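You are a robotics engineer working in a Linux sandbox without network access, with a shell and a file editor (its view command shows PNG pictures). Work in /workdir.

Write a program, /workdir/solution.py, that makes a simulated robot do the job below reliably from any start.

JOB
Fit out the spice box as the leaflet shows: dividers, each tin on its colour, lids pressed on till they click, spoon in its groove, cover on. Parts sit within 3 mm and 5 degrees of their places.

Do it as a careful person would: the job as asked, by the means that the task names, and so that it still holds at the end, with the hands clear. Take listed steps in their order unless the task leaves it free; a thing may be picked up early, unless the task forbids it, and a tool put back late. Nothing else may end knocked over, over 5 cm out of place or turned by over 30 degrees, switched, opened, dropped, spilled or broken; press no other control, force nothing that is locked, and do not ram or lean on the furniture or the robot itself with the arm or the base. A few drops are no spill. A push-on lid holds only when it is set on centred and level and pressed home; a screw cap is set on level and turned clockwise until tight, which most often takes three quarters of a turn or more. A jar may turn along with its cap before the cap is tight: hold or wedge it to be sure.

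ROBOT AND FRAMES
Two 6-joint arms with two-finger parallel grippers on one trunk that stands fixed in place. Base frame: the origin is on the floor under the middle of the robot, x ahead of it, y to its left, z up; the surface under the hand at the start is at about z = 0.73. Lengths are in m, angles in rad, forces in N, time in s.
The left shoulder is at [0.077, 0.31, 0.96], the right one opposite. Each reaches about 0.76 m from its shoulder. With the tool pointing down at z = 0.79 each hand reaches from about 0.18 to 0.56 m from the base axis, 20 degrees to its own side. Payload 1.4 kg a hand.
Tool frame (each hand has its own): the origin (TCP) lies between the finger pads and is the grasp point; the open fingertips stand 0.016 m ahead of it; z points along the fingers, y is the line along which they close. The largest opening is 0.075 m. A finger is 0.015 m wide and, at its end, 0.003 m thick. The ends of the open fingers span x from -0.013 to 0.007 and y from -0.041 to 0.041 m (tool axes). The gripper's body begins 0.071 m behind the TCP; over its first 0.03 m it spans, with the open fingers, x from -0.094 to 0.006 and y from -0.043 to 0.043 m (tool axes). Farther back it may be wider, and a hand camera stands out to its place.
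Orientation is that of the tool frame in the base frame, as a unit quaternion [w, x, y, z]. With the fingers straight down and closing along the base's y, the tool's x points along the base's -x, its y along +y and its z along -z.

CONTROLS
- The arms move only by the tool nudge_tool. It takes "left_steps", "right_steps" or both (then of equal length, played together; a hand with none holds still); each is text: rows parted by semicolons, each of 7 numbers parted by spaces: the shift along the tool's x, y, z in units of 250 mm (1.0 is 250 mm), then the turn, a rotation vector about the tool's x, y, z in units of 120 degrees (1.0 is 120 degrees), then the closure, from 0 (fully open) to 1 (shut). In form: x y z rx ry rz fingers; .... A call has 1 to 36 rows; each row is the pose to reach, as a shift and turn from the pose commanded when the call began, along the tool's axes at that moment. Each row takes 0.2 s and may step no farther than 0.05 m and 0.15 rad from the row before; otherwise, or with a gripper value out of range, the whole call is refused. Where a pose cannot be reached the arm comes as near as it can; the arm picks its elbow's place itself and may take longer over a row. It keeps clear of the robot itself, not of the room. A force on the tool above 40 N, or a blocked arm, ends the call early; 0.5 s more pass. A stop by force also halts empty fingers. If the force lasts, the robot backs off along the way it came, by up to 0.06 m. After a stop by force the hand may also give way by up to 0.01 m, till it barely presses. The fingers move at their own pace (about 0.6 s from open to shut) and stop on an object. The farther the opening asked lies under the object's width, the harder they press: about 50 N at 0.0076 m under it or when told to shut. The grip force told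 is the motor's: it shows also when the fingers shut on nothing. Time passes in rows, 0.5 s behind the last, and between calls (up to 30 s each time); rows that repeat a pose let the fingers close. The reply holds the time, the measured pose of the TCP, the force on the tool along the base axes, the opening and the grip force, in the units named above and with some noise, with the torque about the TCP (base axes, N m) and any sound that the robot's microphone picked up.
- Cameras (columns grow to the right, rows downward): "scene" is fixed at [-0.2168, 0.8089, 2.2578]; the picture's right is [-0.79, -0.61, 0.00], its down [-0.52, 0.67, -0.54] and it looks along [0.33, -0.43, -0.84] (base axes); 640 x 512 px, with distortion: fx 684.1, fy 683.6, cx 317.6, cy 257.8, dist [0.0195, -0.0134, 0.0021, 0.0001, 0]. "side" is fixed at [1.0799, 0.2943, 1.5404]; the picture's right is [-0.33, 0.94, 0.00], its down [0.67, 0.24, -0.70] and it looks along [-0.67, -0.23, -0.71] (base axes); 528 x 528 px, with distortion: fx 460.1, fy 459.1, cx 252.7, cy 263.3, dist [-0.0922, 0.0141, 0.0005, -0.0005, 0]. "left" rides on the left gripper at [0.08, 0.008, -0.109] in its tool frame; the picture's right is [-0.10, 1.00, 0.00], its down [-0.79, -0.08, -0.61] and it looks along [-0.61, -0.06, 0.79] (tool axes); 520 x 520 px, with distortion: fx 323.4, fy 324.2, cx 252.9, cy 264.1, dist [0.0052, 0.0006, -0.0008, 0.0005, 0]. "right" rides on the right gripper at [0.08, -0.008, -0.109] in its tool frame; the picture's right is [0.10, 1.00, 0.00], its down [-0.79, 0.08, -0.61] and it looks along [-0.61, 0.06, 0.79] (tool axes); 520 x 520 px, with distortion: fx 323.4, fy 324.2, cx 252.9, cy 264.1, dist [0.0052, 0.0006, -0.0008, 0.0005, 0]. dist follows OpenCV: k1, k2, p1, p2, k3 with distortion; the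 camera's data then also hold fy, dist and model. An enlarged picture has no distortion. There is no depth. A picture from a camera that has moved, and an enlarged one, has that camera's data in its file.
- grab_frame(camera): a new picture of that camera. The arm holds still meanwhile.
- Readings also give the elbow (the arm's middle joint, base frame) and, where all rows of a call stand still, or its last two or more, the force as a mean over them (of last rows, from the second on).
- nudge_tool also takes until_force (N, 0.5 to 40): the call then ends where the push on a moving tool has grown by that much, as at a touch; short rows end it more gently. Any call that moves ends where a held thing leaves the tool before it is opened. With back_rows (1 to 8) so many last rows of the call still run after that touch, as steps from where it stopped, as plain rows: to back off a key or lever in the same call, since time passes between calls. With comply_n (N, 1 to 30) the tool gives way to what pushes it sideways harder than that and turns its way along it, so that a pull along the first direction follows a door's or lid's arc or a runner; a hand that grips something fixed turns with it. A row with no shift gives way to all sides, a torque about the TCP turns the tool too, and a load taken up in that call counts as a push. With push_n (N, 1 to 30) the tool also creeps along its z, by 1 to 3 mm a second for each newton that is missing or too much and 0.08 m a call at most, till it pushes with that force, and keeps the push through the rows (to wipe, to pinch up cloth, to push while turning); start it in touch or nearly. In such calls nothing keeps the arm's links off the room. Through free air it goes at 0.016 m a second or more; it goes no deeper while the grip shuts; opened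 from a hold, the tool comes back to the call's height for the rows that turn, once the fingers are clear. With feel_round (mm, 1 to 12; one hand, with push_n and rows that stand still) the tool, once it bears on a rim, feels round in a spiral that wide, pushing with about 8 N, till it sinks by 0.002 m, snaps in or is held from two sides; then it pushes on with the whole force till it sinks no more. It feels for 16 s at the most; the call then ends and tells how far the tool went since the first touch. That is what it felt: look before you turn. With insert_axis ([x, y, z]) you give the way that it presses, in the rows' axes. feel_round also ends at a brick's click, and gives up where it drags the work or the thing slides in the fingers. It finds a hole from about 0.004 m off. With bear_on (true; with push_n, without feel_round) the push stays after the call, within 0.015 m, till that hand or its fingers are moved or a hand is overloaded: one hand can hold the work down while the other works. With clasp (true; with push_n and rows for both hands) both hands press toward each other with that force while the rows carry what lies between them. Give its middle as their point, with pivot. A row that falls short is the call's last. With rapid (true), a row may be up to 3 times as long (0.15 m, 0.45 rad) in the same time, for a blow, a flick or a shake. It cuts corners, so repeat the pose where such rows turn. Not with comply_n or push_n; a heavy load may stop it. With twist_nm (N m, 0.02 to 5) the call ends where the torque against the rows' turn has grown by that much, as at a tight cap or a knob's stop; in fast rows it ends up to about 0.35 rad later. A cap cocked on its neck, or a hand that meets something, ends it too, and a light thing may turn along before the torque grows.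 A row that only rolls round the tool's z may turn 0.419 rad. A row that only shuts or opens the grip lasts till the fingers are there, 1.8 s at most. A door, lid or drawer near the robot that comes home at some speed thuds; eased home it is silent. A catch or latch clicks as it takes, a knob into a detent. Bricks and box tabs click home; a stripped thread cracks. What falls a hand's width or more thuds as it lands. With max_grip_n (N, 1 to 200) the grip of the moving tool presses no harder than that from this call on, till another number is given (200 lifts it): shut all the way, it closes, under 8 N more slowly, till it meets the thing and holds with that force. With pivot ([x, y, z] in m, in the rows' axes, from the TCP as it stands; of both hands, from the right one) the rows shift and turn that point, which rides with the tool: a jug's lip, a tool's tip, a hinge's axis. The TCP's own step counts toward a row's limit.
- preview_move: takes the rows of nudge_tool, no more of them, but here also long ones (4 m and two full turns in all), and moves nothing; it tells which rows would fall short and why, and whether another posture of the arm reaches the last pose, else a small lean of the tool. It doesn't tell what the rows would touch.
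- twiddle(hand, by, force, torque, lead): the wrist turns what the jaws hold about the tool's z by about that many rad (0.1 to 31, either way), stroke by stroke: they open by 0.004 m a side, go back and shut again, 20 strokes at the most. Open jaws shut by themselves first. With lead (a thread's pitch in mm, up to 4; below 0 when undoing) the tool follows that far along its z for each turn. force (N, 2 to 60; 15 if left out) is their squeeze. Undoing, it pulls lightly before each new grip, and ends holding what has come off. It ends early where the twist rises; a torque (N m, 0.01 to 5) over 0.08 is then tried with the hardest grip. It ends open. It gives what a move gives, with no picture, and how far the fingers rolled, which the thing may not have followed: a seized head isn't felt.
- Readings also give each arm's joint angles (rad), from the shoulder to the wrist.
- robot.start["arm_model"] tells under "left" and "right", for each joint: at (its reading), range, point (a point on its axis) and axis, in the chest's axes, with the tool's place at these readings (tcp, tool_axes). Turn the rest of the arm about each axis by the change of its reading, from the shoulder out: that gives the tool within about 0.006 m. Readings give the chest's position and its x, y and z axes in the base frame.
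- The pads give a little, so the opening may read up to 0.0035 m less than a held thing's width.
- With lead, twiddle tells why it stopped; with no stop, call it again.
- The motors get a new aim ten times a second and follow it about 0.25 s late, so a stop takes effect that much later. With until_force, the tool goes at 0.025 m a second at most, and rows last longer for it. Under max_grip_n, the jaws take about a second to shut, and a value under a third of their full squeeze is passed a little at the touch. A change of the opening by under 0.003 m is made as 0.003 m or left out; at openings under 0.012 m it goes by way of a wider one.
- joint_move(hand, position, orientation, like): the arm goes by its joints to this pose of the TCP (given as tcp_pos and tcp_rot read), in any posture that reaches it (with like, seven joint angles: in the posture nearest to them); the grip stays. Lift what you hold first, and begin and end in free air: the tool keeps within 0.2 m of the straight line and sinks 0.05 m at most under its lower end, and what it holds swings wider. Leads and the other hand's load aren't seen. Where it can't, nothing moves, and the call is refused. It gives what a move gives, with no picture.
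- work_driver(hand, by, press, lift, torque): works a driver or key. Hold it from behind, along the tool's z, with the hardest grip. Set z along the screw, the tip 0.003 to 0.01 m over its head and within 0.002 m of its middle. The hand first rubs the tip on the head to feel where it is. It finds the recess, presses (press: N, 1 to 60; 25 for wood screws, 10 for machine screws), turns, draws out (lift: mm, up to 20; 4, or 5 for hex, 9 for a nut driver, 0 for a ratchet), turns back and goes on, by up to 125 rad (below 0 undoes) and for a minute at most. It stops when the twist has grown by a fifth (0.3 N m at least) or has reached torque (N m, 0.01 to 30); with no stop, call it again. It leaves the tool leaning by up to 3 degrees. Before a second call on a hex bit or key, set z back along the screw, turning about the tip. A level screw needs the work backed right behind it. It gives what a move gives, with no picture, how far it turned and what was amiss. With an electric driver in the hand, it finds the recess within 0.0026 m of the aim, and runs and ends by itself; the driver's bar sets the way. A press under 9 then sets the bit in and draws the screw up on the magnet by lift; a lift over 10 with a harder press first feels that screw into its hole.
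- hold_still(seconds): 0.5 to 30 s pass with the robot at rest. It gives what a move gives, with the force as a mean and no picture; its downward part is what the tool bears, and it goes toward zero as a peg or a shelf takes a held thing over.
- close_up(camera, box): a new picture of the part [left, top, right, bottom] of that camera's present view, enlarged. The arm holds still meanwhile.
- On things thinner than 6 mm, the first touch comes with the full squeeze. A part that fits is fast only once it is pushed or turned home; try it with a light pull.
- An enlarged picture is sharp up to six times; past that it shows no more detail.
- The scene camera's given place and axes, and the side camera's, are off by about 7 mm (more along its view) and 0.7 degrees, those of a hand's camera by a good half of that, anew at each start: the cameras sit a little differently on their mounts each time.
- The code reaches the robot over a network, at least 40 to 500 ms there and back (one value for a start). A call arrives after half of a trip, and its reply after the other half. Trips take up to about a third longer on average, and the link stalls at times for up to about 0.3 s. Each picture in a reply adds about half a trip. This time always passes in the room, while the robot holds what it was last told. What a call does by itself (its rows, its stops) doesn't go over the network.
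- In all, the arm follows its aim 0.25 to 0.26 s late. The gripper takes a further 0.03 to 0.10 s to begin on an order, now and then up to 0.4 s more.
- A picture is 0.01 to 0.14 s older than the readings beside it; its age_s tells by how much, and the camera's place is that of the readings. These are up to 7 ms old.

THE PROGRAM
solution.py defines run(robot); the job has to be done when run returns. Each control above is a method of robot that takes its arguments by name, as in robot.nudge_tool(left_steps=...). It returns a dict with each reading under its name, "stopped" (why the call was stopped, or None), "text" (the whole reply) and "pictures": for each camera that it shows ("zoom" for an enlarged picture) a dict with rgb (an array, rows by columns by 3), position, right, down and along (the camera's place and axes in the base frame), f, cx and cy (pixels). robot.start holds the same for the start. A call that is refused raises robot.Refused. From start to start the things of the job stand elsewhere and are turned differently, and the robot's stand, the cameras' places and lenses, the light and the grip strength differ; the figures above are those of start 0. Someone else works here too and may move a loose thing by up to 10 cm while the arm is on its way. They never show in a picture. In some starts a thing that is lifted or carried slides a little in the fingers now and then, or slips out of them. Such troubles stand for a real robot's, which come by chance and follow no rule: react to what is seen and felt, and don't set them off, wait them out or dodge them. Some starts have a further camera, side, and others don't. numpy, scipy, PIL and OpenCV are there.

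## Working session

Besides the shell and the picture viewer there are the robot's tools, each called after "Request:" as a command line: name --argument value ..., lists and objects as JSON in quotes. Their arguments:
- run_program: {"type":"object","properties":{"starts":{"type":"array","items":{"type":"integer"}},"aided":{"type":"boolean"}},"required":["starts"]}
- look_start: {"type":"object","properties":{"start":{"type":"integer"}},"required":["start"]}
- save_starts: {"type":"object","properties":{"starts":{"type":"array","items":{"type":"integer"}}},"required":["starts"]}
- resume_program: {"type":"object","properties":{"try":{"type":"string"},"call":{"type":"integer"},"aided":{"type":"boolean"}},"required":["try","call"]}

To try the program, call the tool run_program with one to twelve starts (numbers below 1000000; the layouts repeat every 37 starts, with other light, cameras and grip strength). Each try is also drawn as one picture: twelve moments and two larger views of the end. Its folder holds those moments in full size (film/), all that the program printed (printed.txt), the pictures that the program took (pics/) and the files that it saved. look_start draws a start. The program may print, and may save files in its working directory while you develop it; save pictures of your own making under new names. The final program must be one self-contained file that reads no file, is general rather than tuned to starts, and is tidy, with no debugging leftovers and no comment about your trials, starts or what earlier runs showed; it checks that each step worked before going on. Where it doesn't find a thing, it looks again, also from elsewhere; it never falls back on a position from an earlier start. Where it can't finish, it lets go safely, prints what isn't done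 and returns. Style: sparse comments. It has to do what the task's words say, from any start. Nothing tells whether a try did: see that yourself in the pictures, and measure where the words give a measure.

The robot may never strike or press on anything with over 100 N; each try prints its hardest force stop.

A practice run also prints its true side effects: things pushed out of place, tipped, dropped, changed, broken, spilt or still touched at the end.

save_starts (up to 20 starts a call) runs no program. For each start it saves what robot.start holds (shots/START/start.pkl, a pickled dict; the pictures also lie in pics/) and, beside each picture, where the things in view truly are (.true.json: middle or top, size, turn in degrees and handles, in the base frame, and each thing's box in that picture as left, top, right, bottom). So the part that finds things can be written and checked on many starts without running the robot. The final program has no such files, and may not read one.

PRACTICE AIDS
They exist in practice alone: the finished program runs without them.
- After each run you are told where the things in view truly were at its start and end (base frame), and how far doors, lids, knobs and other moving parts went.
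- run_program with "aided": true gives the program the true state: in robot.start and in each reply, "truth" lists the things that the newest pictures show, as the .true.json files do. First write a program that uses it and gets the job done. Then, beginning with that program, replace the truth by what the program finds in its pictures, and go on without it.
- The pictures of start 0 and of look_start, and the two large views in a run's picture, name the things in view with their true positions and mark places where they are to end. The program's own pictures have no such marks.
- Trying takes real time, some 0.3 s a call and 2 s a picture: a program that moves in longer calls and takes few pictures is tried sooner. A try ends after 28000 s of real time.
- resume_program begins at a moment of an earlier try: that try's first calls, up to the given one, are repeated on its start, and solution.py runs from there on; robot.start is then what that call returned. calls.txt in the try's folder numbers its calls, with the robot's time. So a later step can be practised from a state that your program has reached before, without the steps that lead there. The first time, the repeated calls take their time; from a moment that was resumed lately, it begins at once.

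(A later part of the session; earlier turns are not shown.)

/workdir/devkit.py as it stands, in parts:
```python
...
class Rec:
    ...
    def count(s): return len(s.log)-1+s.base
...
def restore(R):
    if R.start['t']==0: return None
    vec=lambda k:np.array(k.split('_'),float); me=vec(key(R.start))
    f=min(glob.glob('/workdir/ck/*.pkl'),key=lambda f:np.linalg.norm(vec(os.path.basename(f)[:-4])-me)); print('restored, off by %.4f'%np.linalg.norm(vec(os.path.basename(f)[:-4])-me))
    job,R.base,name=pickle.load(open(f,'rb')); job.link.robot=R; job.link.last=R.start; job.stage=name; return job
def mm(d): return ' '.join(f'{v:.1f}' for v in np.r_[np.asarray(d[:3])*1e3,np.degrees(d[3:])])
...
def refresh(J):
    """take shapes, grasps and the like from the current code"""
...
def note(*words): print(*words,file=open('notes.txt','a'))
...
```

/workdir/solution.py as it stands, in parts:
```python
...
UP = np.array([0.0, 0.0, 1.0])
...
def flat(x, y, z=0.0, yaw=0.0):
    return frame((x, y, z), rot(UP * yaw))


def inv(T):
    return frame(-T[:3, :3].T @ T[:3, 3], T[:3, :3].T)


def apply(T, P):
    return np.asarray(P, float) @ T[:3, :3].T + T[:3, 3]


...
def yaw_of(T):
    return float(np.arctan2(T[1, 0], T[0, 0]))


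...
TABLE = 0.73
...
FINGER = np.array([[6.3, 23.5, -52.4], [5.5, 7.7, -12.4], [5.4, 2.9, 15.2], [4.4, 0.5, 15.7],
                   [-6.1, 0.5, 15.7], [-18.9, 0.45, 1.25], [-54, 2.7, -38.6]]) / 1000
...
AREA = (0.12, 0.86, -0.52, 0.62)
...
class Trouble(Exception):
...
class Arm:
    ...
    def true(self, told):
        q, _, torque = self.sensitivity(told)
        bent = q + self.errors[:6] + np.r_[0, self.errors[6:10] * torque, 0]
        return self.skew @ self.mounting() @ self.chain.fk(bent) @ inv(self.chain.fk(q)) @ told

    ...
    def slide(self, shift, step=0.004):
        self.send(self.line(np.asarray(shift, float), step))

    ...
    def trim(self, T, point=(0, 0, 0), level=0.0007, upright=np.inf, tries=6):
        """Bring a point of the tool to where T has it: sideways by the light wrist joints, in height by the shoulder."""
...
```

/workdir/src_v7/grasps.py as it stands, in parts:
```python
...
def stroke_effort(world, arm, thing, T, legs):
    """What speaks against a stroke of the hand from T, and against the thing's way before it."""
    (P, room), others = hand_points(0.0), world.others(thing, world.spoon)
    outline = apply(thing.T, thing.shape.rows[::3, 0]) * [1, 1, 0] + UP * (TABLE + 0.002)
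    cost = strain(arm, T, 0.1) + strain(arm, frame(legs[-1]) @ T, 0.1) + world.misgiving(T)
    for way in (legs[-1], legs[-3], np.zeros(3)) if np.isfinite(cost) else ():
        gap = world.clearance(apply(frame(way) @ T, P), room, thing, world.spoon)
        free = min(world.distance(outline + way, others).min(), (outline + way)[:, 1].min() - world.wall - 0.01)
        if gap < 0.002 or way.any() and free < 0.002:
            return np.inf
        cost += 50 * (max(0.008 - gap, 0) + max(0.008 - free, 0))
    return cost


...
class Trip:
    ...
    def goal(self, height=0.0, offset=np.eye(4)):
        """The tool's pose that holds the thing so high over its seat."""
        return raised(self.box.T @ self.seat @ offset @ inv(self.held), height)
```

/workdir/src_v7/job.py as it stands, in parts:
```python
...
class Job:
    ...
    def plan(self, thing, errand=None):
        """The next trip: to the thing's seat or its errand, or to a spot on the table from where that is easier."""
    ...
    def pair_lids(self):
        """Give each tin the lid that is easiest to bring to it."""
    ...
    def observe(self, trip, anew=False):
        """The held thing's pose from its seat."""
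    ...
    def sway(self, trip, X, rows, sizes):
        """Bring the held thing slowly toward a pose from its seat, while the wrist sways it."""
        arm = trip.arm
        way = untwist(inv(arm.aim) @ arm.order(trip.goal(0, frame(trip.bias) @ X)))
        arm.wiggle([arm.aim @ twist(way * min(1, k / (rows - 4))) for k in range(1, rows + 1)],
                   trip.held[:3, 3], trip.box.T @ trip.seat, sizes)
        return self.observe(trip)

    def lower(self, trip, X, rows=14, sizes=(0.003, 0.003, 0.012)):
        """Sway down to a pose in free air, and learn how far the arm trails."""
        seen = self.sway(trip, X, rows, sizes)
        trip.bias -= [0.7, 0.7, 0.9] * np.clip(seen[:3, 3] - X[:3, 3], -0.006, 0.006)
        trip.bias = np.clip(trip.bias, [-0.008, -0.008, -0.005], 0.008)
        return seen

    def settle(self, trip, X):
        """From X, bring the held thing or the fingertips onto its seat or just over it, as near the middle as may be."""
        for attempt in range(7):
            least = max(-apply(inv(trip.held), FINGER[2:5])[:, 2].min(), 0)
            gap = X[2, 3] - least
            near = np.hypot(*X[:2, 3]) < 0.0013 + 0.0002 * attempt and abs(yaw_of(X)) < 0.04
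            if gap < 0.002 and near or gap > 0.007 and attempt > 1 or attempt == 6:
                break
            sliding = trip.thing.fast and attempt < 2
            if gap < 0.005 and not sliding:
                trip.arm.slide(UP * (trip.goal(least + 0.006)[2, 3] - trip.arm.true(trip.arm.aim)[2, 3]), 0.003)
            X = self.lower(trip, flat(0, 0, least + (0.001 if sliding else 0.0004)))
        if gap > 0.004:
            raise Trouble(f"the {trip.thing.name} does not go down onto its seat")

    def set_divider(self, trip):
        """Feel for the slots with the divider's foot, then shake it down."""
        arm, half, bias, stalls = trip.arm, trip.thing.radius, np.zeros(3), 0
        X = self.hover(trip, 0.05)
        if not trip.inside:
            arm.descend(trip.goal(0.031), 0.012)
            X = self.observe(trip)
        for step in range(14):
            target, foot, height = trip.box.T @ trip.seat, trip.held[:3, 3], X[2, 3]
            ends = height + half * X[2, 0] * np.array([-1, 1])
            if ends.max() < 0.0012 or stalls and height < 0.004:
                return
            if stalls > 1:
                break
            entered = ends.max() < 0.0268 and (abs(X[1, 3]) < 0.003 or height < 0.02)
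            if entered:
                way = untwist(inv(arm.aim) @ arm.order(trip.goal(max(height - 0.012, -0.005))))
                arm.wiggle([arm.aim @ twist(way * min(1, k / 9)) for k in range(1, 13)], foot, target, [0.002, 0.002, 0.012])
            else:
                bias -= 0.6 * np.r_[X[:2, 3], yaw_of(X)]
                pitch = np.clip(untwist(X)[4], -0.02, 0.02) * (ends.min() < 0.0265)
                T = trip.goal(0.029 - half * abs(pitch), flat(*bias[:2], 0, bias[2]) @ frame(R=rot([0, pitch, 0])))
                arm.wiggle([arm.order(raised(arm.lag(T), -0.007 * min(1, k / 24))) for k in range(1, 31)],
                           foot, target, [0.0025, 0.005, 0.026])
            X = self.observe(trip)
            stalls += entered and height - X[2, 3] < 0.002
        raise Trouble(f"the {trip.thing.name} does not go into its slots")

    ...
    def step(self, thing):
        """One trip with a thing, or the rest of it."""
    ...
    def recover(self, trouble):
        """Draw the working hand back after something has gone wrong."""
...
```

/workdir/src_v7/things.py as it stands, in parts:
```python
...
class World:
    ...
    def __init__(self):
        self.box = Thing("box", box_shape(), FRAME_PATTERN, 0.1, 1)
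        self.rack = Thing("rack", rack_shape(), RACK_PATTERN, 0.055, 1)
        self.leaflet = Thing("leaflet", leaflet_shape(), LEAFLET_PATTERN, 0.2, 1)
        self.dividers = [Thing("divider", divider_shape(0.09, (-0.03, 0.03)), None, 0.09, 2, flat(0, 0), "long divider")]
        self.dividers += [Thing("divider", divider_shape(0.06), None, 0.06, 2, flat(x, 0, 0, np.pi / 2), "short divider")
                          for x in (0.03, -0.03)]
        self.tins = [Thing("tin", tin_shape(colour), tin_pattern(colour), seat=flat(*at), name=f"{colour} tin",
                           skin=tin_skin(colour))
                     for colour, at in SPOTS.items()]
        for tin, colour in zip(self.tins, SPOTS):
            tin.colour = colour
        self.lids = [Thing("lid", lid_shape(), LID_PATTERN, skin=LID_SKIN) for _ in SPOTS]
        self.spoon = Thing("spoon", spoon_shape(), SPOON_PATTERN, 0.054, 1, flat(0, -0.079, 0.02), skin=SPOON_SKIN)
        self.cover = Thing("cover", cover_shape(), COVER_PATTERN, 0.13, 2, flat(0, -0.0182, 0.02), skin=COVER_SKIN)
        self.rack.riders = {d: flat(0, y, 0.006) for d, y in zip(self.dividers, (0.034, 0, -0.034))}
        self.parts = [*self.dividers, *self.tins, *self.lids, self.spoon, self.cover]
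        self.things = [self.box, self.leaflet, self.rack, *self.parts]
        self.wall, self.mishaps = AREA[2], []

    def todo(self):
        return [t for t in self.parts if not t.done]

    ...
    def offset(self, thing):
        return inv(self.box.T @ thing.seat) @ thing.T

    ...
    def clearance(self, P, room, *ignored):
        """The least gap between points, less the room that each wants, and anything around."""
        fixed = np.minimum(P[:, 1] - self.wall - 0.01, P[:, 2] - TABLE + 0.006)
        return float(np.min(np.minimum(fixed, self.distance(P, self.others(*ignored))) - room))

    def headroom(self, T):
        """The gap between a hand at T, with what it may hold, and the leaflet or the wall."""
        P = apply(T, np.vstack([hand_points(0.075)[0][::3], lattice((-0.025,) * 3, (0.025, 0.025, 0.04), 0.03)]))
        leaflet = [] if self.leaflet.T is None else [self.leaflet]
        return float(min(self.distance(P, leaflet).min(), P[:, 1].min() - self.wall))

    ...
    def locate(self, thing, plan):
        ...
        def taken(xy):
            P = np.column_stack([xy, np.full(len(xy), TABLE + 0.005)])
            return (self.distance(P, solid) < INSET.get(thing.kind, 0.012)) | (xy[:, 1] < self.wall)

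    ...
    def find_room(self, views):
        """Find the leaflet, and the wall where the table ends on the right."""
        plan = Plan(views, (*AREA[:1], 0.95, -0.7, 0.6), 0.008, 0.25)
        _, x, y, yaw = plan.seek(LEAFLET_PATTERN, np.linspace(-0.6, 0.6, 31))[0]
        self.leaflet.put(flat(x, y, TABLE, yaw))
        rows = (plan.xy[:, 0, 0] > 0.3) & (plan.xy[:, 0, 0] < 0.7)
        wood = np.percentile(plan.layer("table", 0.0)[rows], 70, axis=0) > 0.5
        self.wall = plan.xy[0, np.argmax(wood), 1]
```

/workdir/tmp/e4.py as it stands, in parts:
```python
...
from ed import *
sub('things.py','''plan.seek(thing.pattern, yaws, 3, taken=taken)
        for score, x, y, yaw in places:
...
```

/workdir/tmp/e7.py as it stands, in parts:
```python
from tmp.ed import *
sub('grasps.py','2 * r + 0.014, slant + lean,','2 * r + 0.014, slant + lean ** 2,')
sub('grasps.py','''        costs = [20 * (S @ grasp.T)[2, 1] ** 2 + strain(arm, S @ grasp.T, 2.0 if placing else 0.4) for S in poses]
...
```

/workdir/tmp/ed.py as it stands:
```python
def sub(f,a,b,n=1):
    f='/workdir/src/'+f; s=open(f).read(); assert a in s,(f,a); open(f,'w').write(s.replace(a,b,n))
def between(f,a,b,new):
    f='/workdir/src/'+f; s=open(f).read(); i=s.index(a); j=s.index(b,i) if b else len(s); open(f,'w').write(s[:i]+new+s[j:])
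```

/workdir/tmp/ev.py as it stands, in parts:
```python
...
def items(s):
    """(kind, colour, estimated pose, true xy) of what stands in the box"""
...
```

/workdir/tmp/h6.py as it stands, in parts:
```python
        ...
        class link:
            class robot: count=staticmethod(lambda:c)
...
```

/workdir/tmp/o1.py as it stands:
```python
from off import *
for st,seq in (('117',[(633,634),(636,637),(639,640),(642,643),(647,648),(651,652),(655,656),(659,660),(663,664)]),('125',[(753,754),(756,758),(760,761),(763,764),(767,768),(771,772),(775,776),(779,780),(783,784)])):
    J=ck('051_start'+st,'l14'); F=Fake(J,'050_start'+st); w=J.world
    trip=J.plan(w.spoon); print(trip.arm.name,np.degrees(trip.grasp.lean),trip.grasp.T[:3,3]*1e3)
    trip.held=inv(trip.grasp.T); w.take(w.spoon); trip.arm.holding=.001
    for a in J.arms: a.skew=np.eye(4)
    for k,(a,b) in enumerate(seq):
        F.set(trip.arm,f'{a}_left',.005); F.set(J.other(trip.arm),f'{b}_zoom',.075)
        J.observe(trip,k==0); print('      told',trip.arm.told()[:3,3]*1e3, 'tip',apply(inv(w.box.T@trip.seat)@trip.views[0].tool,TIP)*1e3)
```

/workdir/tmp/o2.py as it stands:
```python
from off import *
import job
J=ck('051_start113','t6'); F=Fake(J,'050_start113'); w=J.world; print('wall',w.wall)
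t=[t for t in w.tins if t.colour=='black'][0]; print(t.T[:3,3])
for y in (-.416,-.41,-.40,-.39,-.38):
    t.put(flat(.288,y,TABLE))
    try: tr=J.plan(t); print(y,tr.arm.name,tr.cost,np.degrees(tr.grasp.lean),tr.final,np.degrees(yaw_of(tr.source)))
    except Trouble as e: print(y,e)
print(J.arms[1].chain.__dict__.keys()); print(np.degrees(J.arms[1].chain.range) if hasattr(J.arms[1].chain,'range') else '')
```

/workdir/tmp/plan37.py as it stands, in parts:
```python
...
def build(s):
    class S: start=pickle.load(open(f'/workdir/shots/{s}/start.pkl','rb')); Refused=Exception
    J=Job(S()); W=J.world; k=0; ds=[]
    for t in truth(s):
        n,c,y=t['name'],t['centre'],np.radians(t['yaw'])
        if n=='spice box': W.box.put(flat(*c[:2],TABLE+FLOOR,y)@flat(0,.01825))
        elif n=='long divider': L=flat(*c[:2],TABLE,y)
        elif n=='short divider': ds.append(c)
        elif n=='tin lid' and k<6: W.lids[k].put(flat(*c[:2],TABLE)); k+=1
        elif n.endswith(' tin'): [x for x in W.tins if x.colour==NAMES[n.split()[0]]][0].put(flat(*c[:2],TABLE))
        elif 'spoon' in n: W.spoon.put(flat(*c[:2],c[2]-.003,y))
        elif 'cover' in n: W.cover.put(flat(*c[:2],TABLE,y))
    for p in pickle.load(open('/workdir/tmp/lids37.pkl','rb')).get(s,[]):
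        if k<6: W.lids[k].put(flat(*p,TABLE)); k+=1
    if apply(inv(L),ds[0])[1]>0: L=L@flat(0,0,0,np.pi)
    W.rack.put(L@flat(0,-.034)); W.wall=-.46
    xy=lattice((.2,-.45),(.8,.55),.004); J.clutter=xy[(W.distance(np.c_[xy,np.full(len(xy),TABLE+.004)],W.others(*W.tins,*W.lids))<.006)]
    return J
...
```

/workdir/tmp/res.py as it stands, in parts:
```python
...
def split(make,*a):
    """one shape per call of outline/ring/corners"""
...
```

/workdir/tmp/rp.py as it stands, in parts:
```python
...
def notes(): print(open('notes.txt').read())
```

```bash
cd /workdir && ./py tmp/o1.py 2>&1 | cut -c1-200
```

```text
left 0.0 [ 5.   0.  15.7]
  obs -0.1 -2.8 62.2 0.0 -1.5 0.5 | 0.68/63 0.7 0.4 5.2 0.6 -1.3 0.2 | 0.83/407 1.3 -1.1 0.5 -0.1 0.2 -0.3 0.63/344 -0.3 -2.4 0.5 0.1 0.1 0.2 | F -1.5 c 634
      told [409.1  97.7 834.8] tip [ 4.3 -3.2 57. ]
  obs -1.2 -1.0 27.1 0.0 1.0 -0.2 | 0.80/74 -0.1 0.1 5.9 0.7 0.5 0.1 | 0.62/328 0.1 -0.0 -0.1 0.0 0.0 0.0 0.86/330 1.2 -0.1 -0.3 0.0 0.0 -0.1 | F -1.5 c 637
      told [410.3  96.2 798.5] tip [ 3.9 -1.2 21.2]
  obs 2.1 -0.7 11.8 -0.0 -0.1 -0.2 | 0.87/81 -0.1 0.2 6.0 0.8 0.4 0.0 | 0.59/268 -0.0 -0.0 0.1 -0.0 0.1 0.0 0.86/280 -0.4 0.1 0.3 0.0 -0.0 -0.0 | F -1.5 c 640
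      told [409.8  93.4 783.5] tip [ 7.2 -1.   5.8]
  obs 2.1 1.2 6.5 0.0 0.3 -0.2 | 0.86/80 -0.0 0.3 6.1 0.6 0.5 -0.0 | 0.58/251 0.0 -0.0 0.1 -0.0 0.1 0.0 0.89/260 -1.7 0.1 -0.4 -0.1 -0.1 0.1 | F -1.5 c 643
      told [412.   94.5 777.8] tip [7.1 0.9 0.4]
  obs -1.1 -3.2 5.4 0.0 0.7 -0.1 | 0.87/81 -0.2 0.3 6.6 0.8 0.8 -0.0 | 0.60/268 0.1 0.1 0.1 -0.0 0.1 -0.0 0.85/257 -0.7 0.7 1.1 -0.0 -0.0 0.1 | F -1.5 c 648
      told [409.2  98.7 777.1] tip [ 4.1 -3.6 -1.3]
  obs -0.6 4.3 8.7 0.0 0.2 -0.0 | 0.87/81 -0.3 0.3 6.6 0.5 0.9 -0.1 | 0.60/264 -0.0 -0.1 0.1 -0.0 0.1 0.0 0.91/274 0.3 -0.9 -1.1 -0.0 0.0 0.0 | F -1.5 c 652
      told [415.6  96.6 779.7] tip [4.8 4.  2.2]
  obs -3.0 -3.6 5.5 -0.0 0.5 0.0 | 0.88/81 -0.3 0.2 6.8 1.0 1.2 -0.1 | 0.60/269 0.1 0.1 0.1 -0.0 0.1 -0.0 0.78/250 1.9 0.5 0.5 0.1 0.0 -0.2 | F -1.5 c 656
      told [408.5  98.7 776.6] tip [ 2.4 -3.9 -1.2]
  obs 1.3 3.7 8.2 0.0 0.0 -0.1 | 0.86/80 -0.1 0.2 6.7 0.7 1.0 -0.1 | 0.61/269 0.1 -0.1 0.1 -0.0 0.1 0.0 0.87/277 0.5 -1.0 -0.3 -0.0 0.0 -0.1 | F -1.5 c 660
      told [413.6  92.9 779.3] tip [6.6 3.4 1.6]
  obs 0.0 -4.3 5.6 0.0 0.7 -0.1 | 0.83/77 -0.4 0.2 6.8 1.0 1.3 -0.1 | 0.61/271 0.1 -0.1 0.1 -0.0 0.1 0.0 0.84/258 0.1 1.0 0.5 0.0 -0.0 -0.0 | F -1.5 c 664
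      told [406.7  95.2 776.9] tip [ 5.5 -4.6 -1.1]
left 0.0 [ 5.   0.  15.7]
  obs 0.5 -1.2 62.3 0.0 0.2 -0.9 | 0.57/73 1.2 -0.1 1.3 0.3 0.5 0.0 | 0.78/405 -0.9 0.6 1.1 0.3 0.2 0.4 0.60/353 4.9 -2.5 2.3 0.1 -0.1 -0.4 | F -3.7 c 754
      told [452.2 146.4 837.5] tip [ 4.3 -1.2 61.1]
  obs -1.3 -0.2 26.4 0.0 0.0 -0.1 | 0.65/80 1.4 0.1 1.5 0.2 0.4 0.0 | 0.54/299 -0.1 -0.1 -0.1 0.0 -0.0 0.0 0.82/319 -0.2 0.5 0.2 0.0 0.0 -0.0 | F -3.7 c 758
      told [453.5 148.8 801.4] tip [ 2.4 -0.3 24.9]
  obs -1.4 -1.2 11.3 -0.0 -0.3 -0.0 | 0.79/91 1.6 0.1 1.1 0.4 0.1 0.1 | 0.53/286 -0.1 -0.0 -0.0 0.0 0.1 -0.0 0.82/291 2.4 -0.1 0.1 0.1 0.1 -0.2 | F -3.7 c 761
      told [452.1 147.1 786.6] tip [ 2.  -1.3 10.2]
  obs 0.2 1.8 2.8 -0.0 0.2 0.2 | 0.80/90 1.3 0.3 1.1 0.2 0.2 0.1 | 0.52/262 0.1 -0.0 -0.0 0.0 0.0 0.0 0.85/268 0.1 -0.3 0.0 0.0 -0.0 -0.0 | F -3.7 c 764
      told [454.4 144.8 778.1] tip [3.9 1.6 1.7]
  obs 1.0 1.7 1.6 -0.0 0.2 0.1 | 0.80/90 1.3 0.2 1.0 -0.2 0.5 0.1 | 0.53/265 -0.1 0.0 -0.1 -0.0 0.0 -0.0 0.83/244 -0.2 -0.2 -0.5 -0.0 0.0 0.0 | F -3.7 c 768
      told [453.9 144.3 776.7] tip [4.7 1.5 0.7]
  obs -0.2 -3.2 1.0 -0.0 0.2 0.2 | 0.76/87 1.4 0.2 1.0 0.1 0.4 0.2 | 0.50/249 -0.1 -0.1 0.0 -0.0 0.1 -0.0 0.82/246 0.2 0.7 0.4 0.0 -0.0 0.0 | F -3.7 c 772
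      told [449.7 146.  776.2] tip [ 3.4 -3.4  0. ]
  obs 1.5 1.8 2.4 0.0 0.1 -0.0 | 0.76/86 1.5 0.3 1.1 -0.2 0.4 0.2 | 0.53/266 0.1 -0.0 -0.0 0.0 0.0 0.0 0.82/240 -1.8 -0.2 -0.4 -0.0 -0.0 0.1 | F -3.7 c 776
      told [454.4 145.5 777.3] tip [4.9 1.6 1.3]
  obs -0.9 -3.4 0.8 0.0 0.3 -0.0 | 0.84/94 1.5 0.2 1.2 0.1 0.3 0.1 | 0.53/266 0.0 -0.0 0.0 -0.0 0.1 -0.0 0.81/241 -0.7 0.9 0.2 0.0 -0.1 0.1 | F -3.7 c 780
      told [450.4 148.7 775.7] tip [ 2.6 -3.6 -0.4]
  obs 0.8 4.4 1.9 -0.0 0.1 0.1 | 0.80/84 1.3 0.2 1.0 -0.4 0.6 0.1 | 0.50/251 0.0 0.0 -0.0 -0.0 0.0 -0.0 0.85/266 0.9 -0.9 -0.1 0.0 0.1 -0.1 | F -3.7 c 784
      told [457.  145.5 777.1] tip [4.5 4.2 1. ]
```

```bash
cd /workdir && cat > tmp/st.py <<'E'
import glob,sys,re,collections
H=collections.defaultdict(collections.Counter); 
for d in sorted(sum([glob.glob(f'/workdir/runs/{r}*') for r in sys.argv[1:]],[])):
    try: L=open(d+'/notes.txt').read().split('\n')
    except: continue
    cur=None; obs=[]
    for l in L:
        if l and not l.startswith(' ') and not l.startswith(('TROUBLE','SHORT','DROP')):
            w=l.split(); kind='lid' if l.startswith('lid') else 'tin' if ' tin ' in l else w[0]; cur=(kind,'inside' if 'inside' in l else 'final'); obs=[]
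        elif l.startswith('  obs'): obs.append(l.split()[1:4])
        elif l.startswith('  rests') and cur:
            H[cur][len(obs)]+=1
            if cur[0] in('tin','lid') and len(obs)>(7 if cur[0]=='tin' else 10): print(d[-12:],cur,*['(%s)'%' '.join(o) for o in obs],'R',l.split()[1:4])
for k,v in H.items(): print(k,sorted(v.items()))
E
./py tmp/st.py 046 047 048 051 | cut -c1-330; grep -h " trim" runs/048*/notes.txt runs/051*/notes.txt | awk '{print $2}' | sort -n | uniq -c
```

```text
s/046_start6 ('tin', 'final') (-0.5 -0.4 63.4) (-3.0 -0.2 39.0) (2.3 -0.2 6.5) (-3.4 2.3 0.1) (2.2 0.8 0.5) (3.0 -1.1 2.1) (-2.0 -1.2 0.4) (-0.0 0.7 0.5) R ['-1.0', '0.4', '-0.1']
/047_start44 ('lid', 'final') (-2.3 5.4 42.6) (-3.4 2.9 12.9) (-3.1 0.7 5.2) (-2.8 0.3 6.1) (-2.8 0.1 5.2) (3.4 -2.8 8.8) (-1.5 1.9 41.0) (-0.5 0.0 12.2) (1.8 -2.9 3.7) (0.8 -1.4 1.1) (0.8 -1.4 -0.2) (-1.1 -0.2 -0.0) R ['-1.0', '4.1', '-0.2']
/047_start54 ('lid', 'final') (-0.7 0.4 43.4) (-1.5 -1.8 13.0) (-0.7 0.1 2.5) (3.3 2.2 1.7) (1.0 2.2 0.3) (-1.5 1.7 -0.1) (1.7 2.1 0.2) (2.1 0.2 1.4) (-2.2 -0.5 -0.2) (2.7 -0.8 0.9) (-2.5 -1.1 -0.1) R ['-2.5', '-1.3', '-0.0']
/048_start66 ('tin', 'final') (1.3 4.2 60.5) (-1.5 -1.3 35.8) (0.4 -0.5 7.8) (-1.5 0.4 0.4) (1.3 1.3 0.2) (2.0 2.2 1.5) (-2.5 1.0 0.0) (0.2 -3.2 0.1) (0.2 -1.3 0.7) R ['0.4', '-1.4', '-0.1']
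/048_start66 ('tin', 'final') (1.5 -0.7 62.6) (2.2 -1.0 35.8) (-6.7 1.9 6.2) (-0.5 2.2 -0.4) (2.0 -0.9 1.6) (5.7 -1.9 3.0) (2.8 -1.5 -0.4) (-3.7 1.6 0.4) (-2.9 2.6 -0.1) R ['-2.7', '2.6', '-0.1']
/048_start66 ('lid', 'final') (2.8 2.4 44.6) (-0.2 -2.0 11.3) (-2.6 -2.4 6.4) (-2.3 -3.3 21.9) (-2.1 -1.8 11.3) (-0.4 -0.2 3.1) (-0.2 1.2 1.1) (-0.1 1.3 0.0) (1.4 1.8 1.1) (2.2 0.4 0.2) (-3.0 -3.0 0.4) (-1.6 -0.4 0.8) R ['-1.6', '-0.5', '0.1']
/048_start67 ('lid', 'final') (-0.4 -2.3 41.9) (-0.5 -3.9 12.2) (-1.6 -1.3 2.3) (0.7 1.7 0.7) (0.2 1.4 -0.5) (0.1 1.7 0.1) (0.9 2.0 2.0) (-1.8 1.1 -0.4) (-0.1 -2.2 1.7) (-1.7 -1.8 -0.4) (0.5 -0.8 -0.4) R ['0.8', '-0.0', '-0.4']
051_start113 ('tin', 'final') (5.6 -0.9 60.3) (1.4 1.5 37.4) (0.7 -1.2 6.3) (-3.0 2.2 0.0) (2.3 -2.9 1.1) (-2.6 2.2 0.1) (2.4 -2.7 0.4) (-2.4 1.7 0.0) (1.9 -1.3 1.4) R ['2.5', '-1.8', '-0.1']
051_start117 ('tin', 'final') (-4.5 1.0 62.8) (-0.6 -2.3 34.9) (0.2 0.3 11.7) (-2.6 -3.5 0.1) (0.0 -2.4 0.0) (2.6 3.1 -0.0) (-0.7 3.3 0.1) (-0.5 2.3 0.2) (0.4 1.6 0.8) R ['0.2', '1.6', '-0.0']
051_start125 ('tin', 'final') (-3.0 0.6 62.4) (1.4 -2.1 36.1) (-2.1 0.7 7.9) (-1.3 4.2 3.2) (-2.3 1.9 0.2) (4.2 -2.5 -0.3) (1.2 -4.8 -0.2) (-0.1 2.3 0.6) R ['-0.5', '2.6', '-0.3']
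('long', 'final') [(5, 7), (6, 13), (7, 9), (8, 2)]
('short', 'final') [(5, 11), (6, 24), (7, 8), (8, 13), (9, 4), (10, 1), (11, 1)]
('tin', 'final') [(4, 94), (5, 57), (6, 17), (7, 8), (8, 2), (9, 4)]
('lid', 'final') [(5, 42), (6, 53), (7, 42), (8, 15), (9, 12), (10, 6), (11, 2), (12, 2)]
('lid', 'inside') [(2, 4), (3, 13), (4, 10), (5, 3), (6, 6), (7, 1), (8, 1)]
('spoon', 'inside') [(2, 7), (3, 1), (4, 3), (5, 1)]
('spoon', 'final') [(4, 15), (5, 6), (6, 4), (7, 2)]
('tin', 'inside') [(1, 2), (2, 12), (3, 4), (4, 5), (5, 3), (6, 1)]
    139 0
     92 1
     49 2
     32 3
      5 4
      5 5
     10 6
```

```bash
cd /workdir && cat > tmp/e1.py <<'E'
import sys; sys.path.insert(0,'/workdir/tmp')
from ed import *
between('job.py','    def settle(self, trip, X):','    def set_divider','''    def settle(self, trip, X):
        """From X, bring the held thing or the fingertips just over its seat, as near the middle as may be."""
        arm = trip.arm
        for attempt in range(8):
            least = max(-apply(inv(trip.held), FINGER[2:5])[:, 2].min(), 0)
            gap = X[2, 3] - least
            near = np.hypot(*X[:2, 3]) < 0.0011 + 0.00015 * attempt and abs(yaw_of(X)) < 0.04
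            if gap < 0.002 and near or gap > 0.007 and attempt > 1 or attempt == 7:
                break
            if gap < 0.003:
                n = self.link.robot.count()  #dev
                miss = arm.trim(trip.goal(least + 0.001), trip.held[:3, 3], 0.0005, 0.0007)
                note("   trimmed", self.link.robot.count() - n, mm(miss))  #dev
                X = self.observe(trip)
                continue
            if gap < 0.005:
                arm.slide(UP * (trip.goal(least + 0.006)[2, 3] - arm.true(arm.aim)[2, 3]), 0.003)
            X = self.lower(trip, flat(0, 0, least + 0.0004))
        if gap > 0.004:
            raise Trouble(f"the {trip.thing.name} does not go down onto its seat")

''')
# the wall
sub('things.py','self.wall, self.mishaps = AREA[2], []','self.edge, self.mishaps = AREA[2], []')
sub('things.py','P[:, 1] - self.wall - 0.01, P[:, 2] - TABLE + 0.006','P[:, 1] - self.edge + 0.01, P[:, 2] - TABLE + 0.006')
sub('things.py','P[:, 1].min() - self.wall))','P[:, 1].min() - self.edge))')
sub('things.py','(xy[:, 1] < self.wall)','(xy[:, 1] < self.edge - 0.01)')
sub('things.py','"""Find the leaflet, and the wall where the table ends on the right."""','"""Find the leaflet, and the table\'s right edge, just behind which stands the wall."""')
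sub('things.py','self.wall = plan.xy','self.edge = plan.xy')
sub('grasps.py','world.wall - 0.01','world.edge - 0.01')
E
python3 tmp/e1.py; grep -n "wall\b" src/*.py devkit.py tmp/plan37.py tmp/o2.py; cat > tmp/x_settle.py <<'E'
import sys; sys.path.insert(0,'/workdir')
from devkit import *
from job import *
@harness
def run(R):
    J=restore(R); J.world.edge=J.world.__dict__.get('wall',-.4); refresh(J)
    rng=np.random.default_rng(1); plain=Job.settle; out=[]
    def settle(self,trip,X):
        for k in range(6):
            n=R.count(); note(' SETTLE',k); 
            obs=[]; o=self.observe
            def ob(t,anew=False): obs.append(o(t,anew)); return obs[-1]
            self.observe=ob
            try: plain(self,trip,X)
            finally: del self.observe
            X=obs[-1] if obs else X
            print('%d:%.1f,%.1f'%(len(obs),np.hypot(*X[:2,3])*1e3,X[2,3]*1e3),end=' ')
            if k==5: return
            trip.arm.slide(UP*.012); a=rng.uniform(0,7); b=trip.bias.copy()
            self.sway(trip,flat(0,0,.01),14,(.003,.003,.012))
            trip.bias=b+np.r_[np.cos(a),np.sin(a),0]*.003
            X=self.observe(trip)
    Job.settle=settle; Job.after=lambda s,t:None
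    t=J.world.todo()[0]
    if t.kind=='lid' and t.tin is None: J.pair_lids(); t=J.world.todo()[0]
    for _ in range(3):
        try: J.step(t); break
        except Trouble as e: print('TROUBLE',e); J.recover(e)
    print(t.name,t.done,J.world.offset(t)[:3,3]*1e3)
E
cp tmp/x_settle.py solution.py; for s in 112 113 117 125; do cat runs/051_start$s/printed.txt; done
```

```text
src/grasps.py:61:    The shut fingers draw the box from behind its near wall.
src/things.py:158:        """The gap between a hand at T, with what it may hold, and the leaflet or the wall."""
src/things.py:260:        """Find the leaflet, and the table's right edge, just behind which stands the wall."""
tmp/plan37.py:25:    W.rack.put(L@flat(0,-.034)); W.wall=-.46
tmp/o2.py:3:J=ck('051_start113','t6'); F=Fake(J,'050_start113'); w=J.world; print('wall',w.wall)
S@41 d0@71 d1@114 d2@146 t3@199 t4@229 t5@256 t6@295 t7@318 t8@357 l10@389 l9@421 l11@458 l12@490 l13@519 l14@554 s15@607 c16@632 left: []
S@41 d0@74 d1@103 d2@138 t3@167 t4@262 t5@309 t6@335 t7@362 t8@390 l11@427 l9@465 l10@503 l12@547 l13@584 l14@632 s15@671 c16@699 left: []
S@41 d0@75 d1@116 d2@146 t3@184 t4@236 t5@292 t6@322 t7@356 t8@410 l9@451 l10@495 l11@534 l12@581 t4@605 l13@647 l14@695 l12@715 s15@746 c16@771 left: []
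S@41 d0@73 d1@108 d2@140 t3@182 t4@207 t5@274 t6@308 t7@335 t8@376 l9@424 l10@459 l11@514 l10@534 l12@595 l13@629 l14@678 s15@709 c16@732 left: []
```

```bash
cd /workdir && sed -i "s/job.link.last=R.start; job.stage=name; return job/job.link.last=R.start; job.stage=name; job.world.__dict__.setdefault('edge',job.world.__dict__.get('wall')); return job/" devkit.py && sed -i "s/J.world.edge=J.world.__dict__.get('wall',-.4); //" tmp/x_settle.py && sed -i 's/W.wall=/W.edge=/' tmp/plan37.py && cp tmp/x_settle.py solution.py
```

```text
(no output)
```

Request:
resume_program --try "051_start117" --call 715

```text
start 117: the program ran to its end; ended at 1747 s after 123 calls; force stops 0; side effects: none; picture: runs/052_start117/film.png
truly, at the start (base frame, m): spice box middle [0.473, 0.098, 0.749], turned -102.0 degrees; long divider middle [0.333, 0.312, 0.749], turned -97.0 degrees; short divider middle [0.299, 0.315, 0.749], turned -97.0 degrees; short divider middle [0.266, 0.319, 0.749], turned -97.0 degrees; cardamom tin middle [0.362, -0.156, 0.751], turned -65.0 degrees; ginger tin middle [0.275, -0.072, 0.751], turned 45.0 degrees; cinnamon tin middle [0.275, -0.234, 0.751], turned -77.0 degrees; cloves tin middle [0.354, -0.376, 0.751], turned 160.0 degrees; pepper tin middle [0.267, -0.352, 0.751], turned 65.0 degrees; fennel tin middle [0.369, -0.067, 0.751], turned -11.0 degrees; steel spice spoon middle [0.276, 0.129, 0.74], turned -103.0 degrees; spice box cover middle [0.482, 0.386, 0.768], turned 83.0 degrees; tin lid middle [0.45, -0.085, 0.742], turned -90.0 degrees; tin lid middle [0.566, -0.153, 0.742], turned -91.0 degrees; tin lid middle [0.355, -0.277, 0.742], turned 117.0 degrees; tin lid middle [0.533, -0.069, 0.742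], turned -52.0 degrees
truly, at the end (base frame, m): spice box middle [0.473, 0.098, 0.749], turned -102.0 degrees; long divider middle [0.491, 0.093, 0.753], turned -102.0 degrees; short divider middle [0.485, 0.065, 0.753], turned 168.0 degrees; short divider middle [0.497, 0.123, 0.753], turned 168.0 degrees; cardamom tin middle [0.532, 0.146, 0.761], turned -61.0 degrees; ginger tin middle [0.521, 0.086, 0.761], turned 76.0 degrees; cinnamon tin middle [0.508, 0.03, 0.761], turned -122.0 degrees; cloves tin middle [0.475, 0.159, 0.761], turned -153.0 degrees; pepper tin middle [0.463, 0.1, 0.761], turned 169.0 degrees; fennel tin middle [0.449, 0.041, 0.761], turned -18.0 degrees; steel spice spoon middle [0.414, 0.109, 0.763], turned -101.0 degrees; spice box cover middle [0.482, 0.386, 0.768], turned 83.0 degrees; tin lid middle [0.475, 0.159, 0.787], turned -72.0 degrees; tin lid middle [0.521, 0.086, 0.787], turned 92.0 degrees; tin lid middle [0.449, 0.041, 0.787], turned 164.0 degrees; tin lid middle [0.532, 0.146, 0.787], turned 103.0 degrees
restored, off by 0.0003
1:1.0,6.7 2:0.8,6.9 2:1.2,5.6 4:0.9,6.5 2:0.6,5.6 1:0.6,5.4 spoon True [0.9 0.4 0. ]
```

Request:
resume_program --try "051_start113" --call 167

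```text
start 113: the program ran to its end; ended at 646 s after 143 calls; force stops 0; side effects: none; picture: runs/053_start113/film.png
truly, at the start (base frame, m): spice box middle [0.377, 0.14, 0.749], turned -90.0 degrees; long divider middle [0.359, 0.451, 0.749], turned -67.0 degrees; short divider middle [0.328, 0.438, 0.749], turned -67.0 degrees; short divider middle [0.297, 0.424, 0.749], turned -67.0 degrees; cardamom tin middle [0.573, -0.213, 0.751], turned 155.0 degrees; ginger tin middle [0.181, -0.108, 0.751], turned 129.0 degrees; cinnamon tin middle [0.191, 0.007, 0.751], turned 16.0 degrees; cloves tin middle [0.339, -0.122, 0.751], turned -8.0 degrees; pepper tin middle [0.242, -0.325, 0.751], turned -89.0 degrees; fennel tin middle [0.329, -0.216, 0.751], turned 3.0 degrees; steel spice spoon middle [0.227, 0.284, 0.733], turned 110.0 degrees; spice box cover middle [0.557, 0.491, 0.768], turned 90.0 degrees; tin lid middle [0.352, -0.047, 0.742], turned -109.0 degrees; tin lid middle [0.445, -0.109, 0.742], turned -142.0 degrees; tin lid middle [0.273, -0.037, 0.742], turned -107.0 degrees; tin lid middle [0.491, -0.015, 0.742], turned 30.0 degrees
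truly, at the end (base frame, m): spice box middle [0.377, 0.14, 0.749], turned -90.0 degrees; long divider middle [0.395, 0.14, 0.753], turned 90.0 degrees; short divider middle [0.395, 0.11, 0.753], turned -180.0 degrees; short divider middle [0.394, 0.17, 0.753], turned 180.0 degrees; cardamom tin middle [0.573, -0.213, 0.751], turned 155.0 degrees; ginger tin middle [0.425, 0.141, 0.761], turned 176.0 degrees; cinnamon tin middle [0.425, 0.079, 0.761], turned -89.0 degrees; cloves tin middle [0.339, -0.122, 0.751], turned -8.0 degrees; pepper tin middle [0.242, -0.325, 0.751], turned -89.0 degrees; fennel tin middle [0.329, -0.216, 0.751], turned 3.0 degrees; steel spice spoon middle [0.227, 0.284, 0.733], turned 110.0 degrees; spice box cover middle [0.557, 0.491, 0.768], turned 90.0 degrees; tin lid middle [0.352, -0.047, 0.742], turned -109.0 degrees; tin lid middle [0.445, -0.109, 0.742], turned -142.0 degrees; tin lid middle [0.273, -0.037, 0.742], turned -107.0 degrees; tin lid middle [0.491, -0.015, 0.742], turned 30.0 degrees
restored, off by 0.0005
TROUBLE the yellow tin is not where it was
4:1.6,0.3 2:1.4,0.7 2:1.2,0.2 3:1.2,1.0 2:0.5,0.6 2:0.7,1.1 yellow tin True [-0.3 -0.   0. ]
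```

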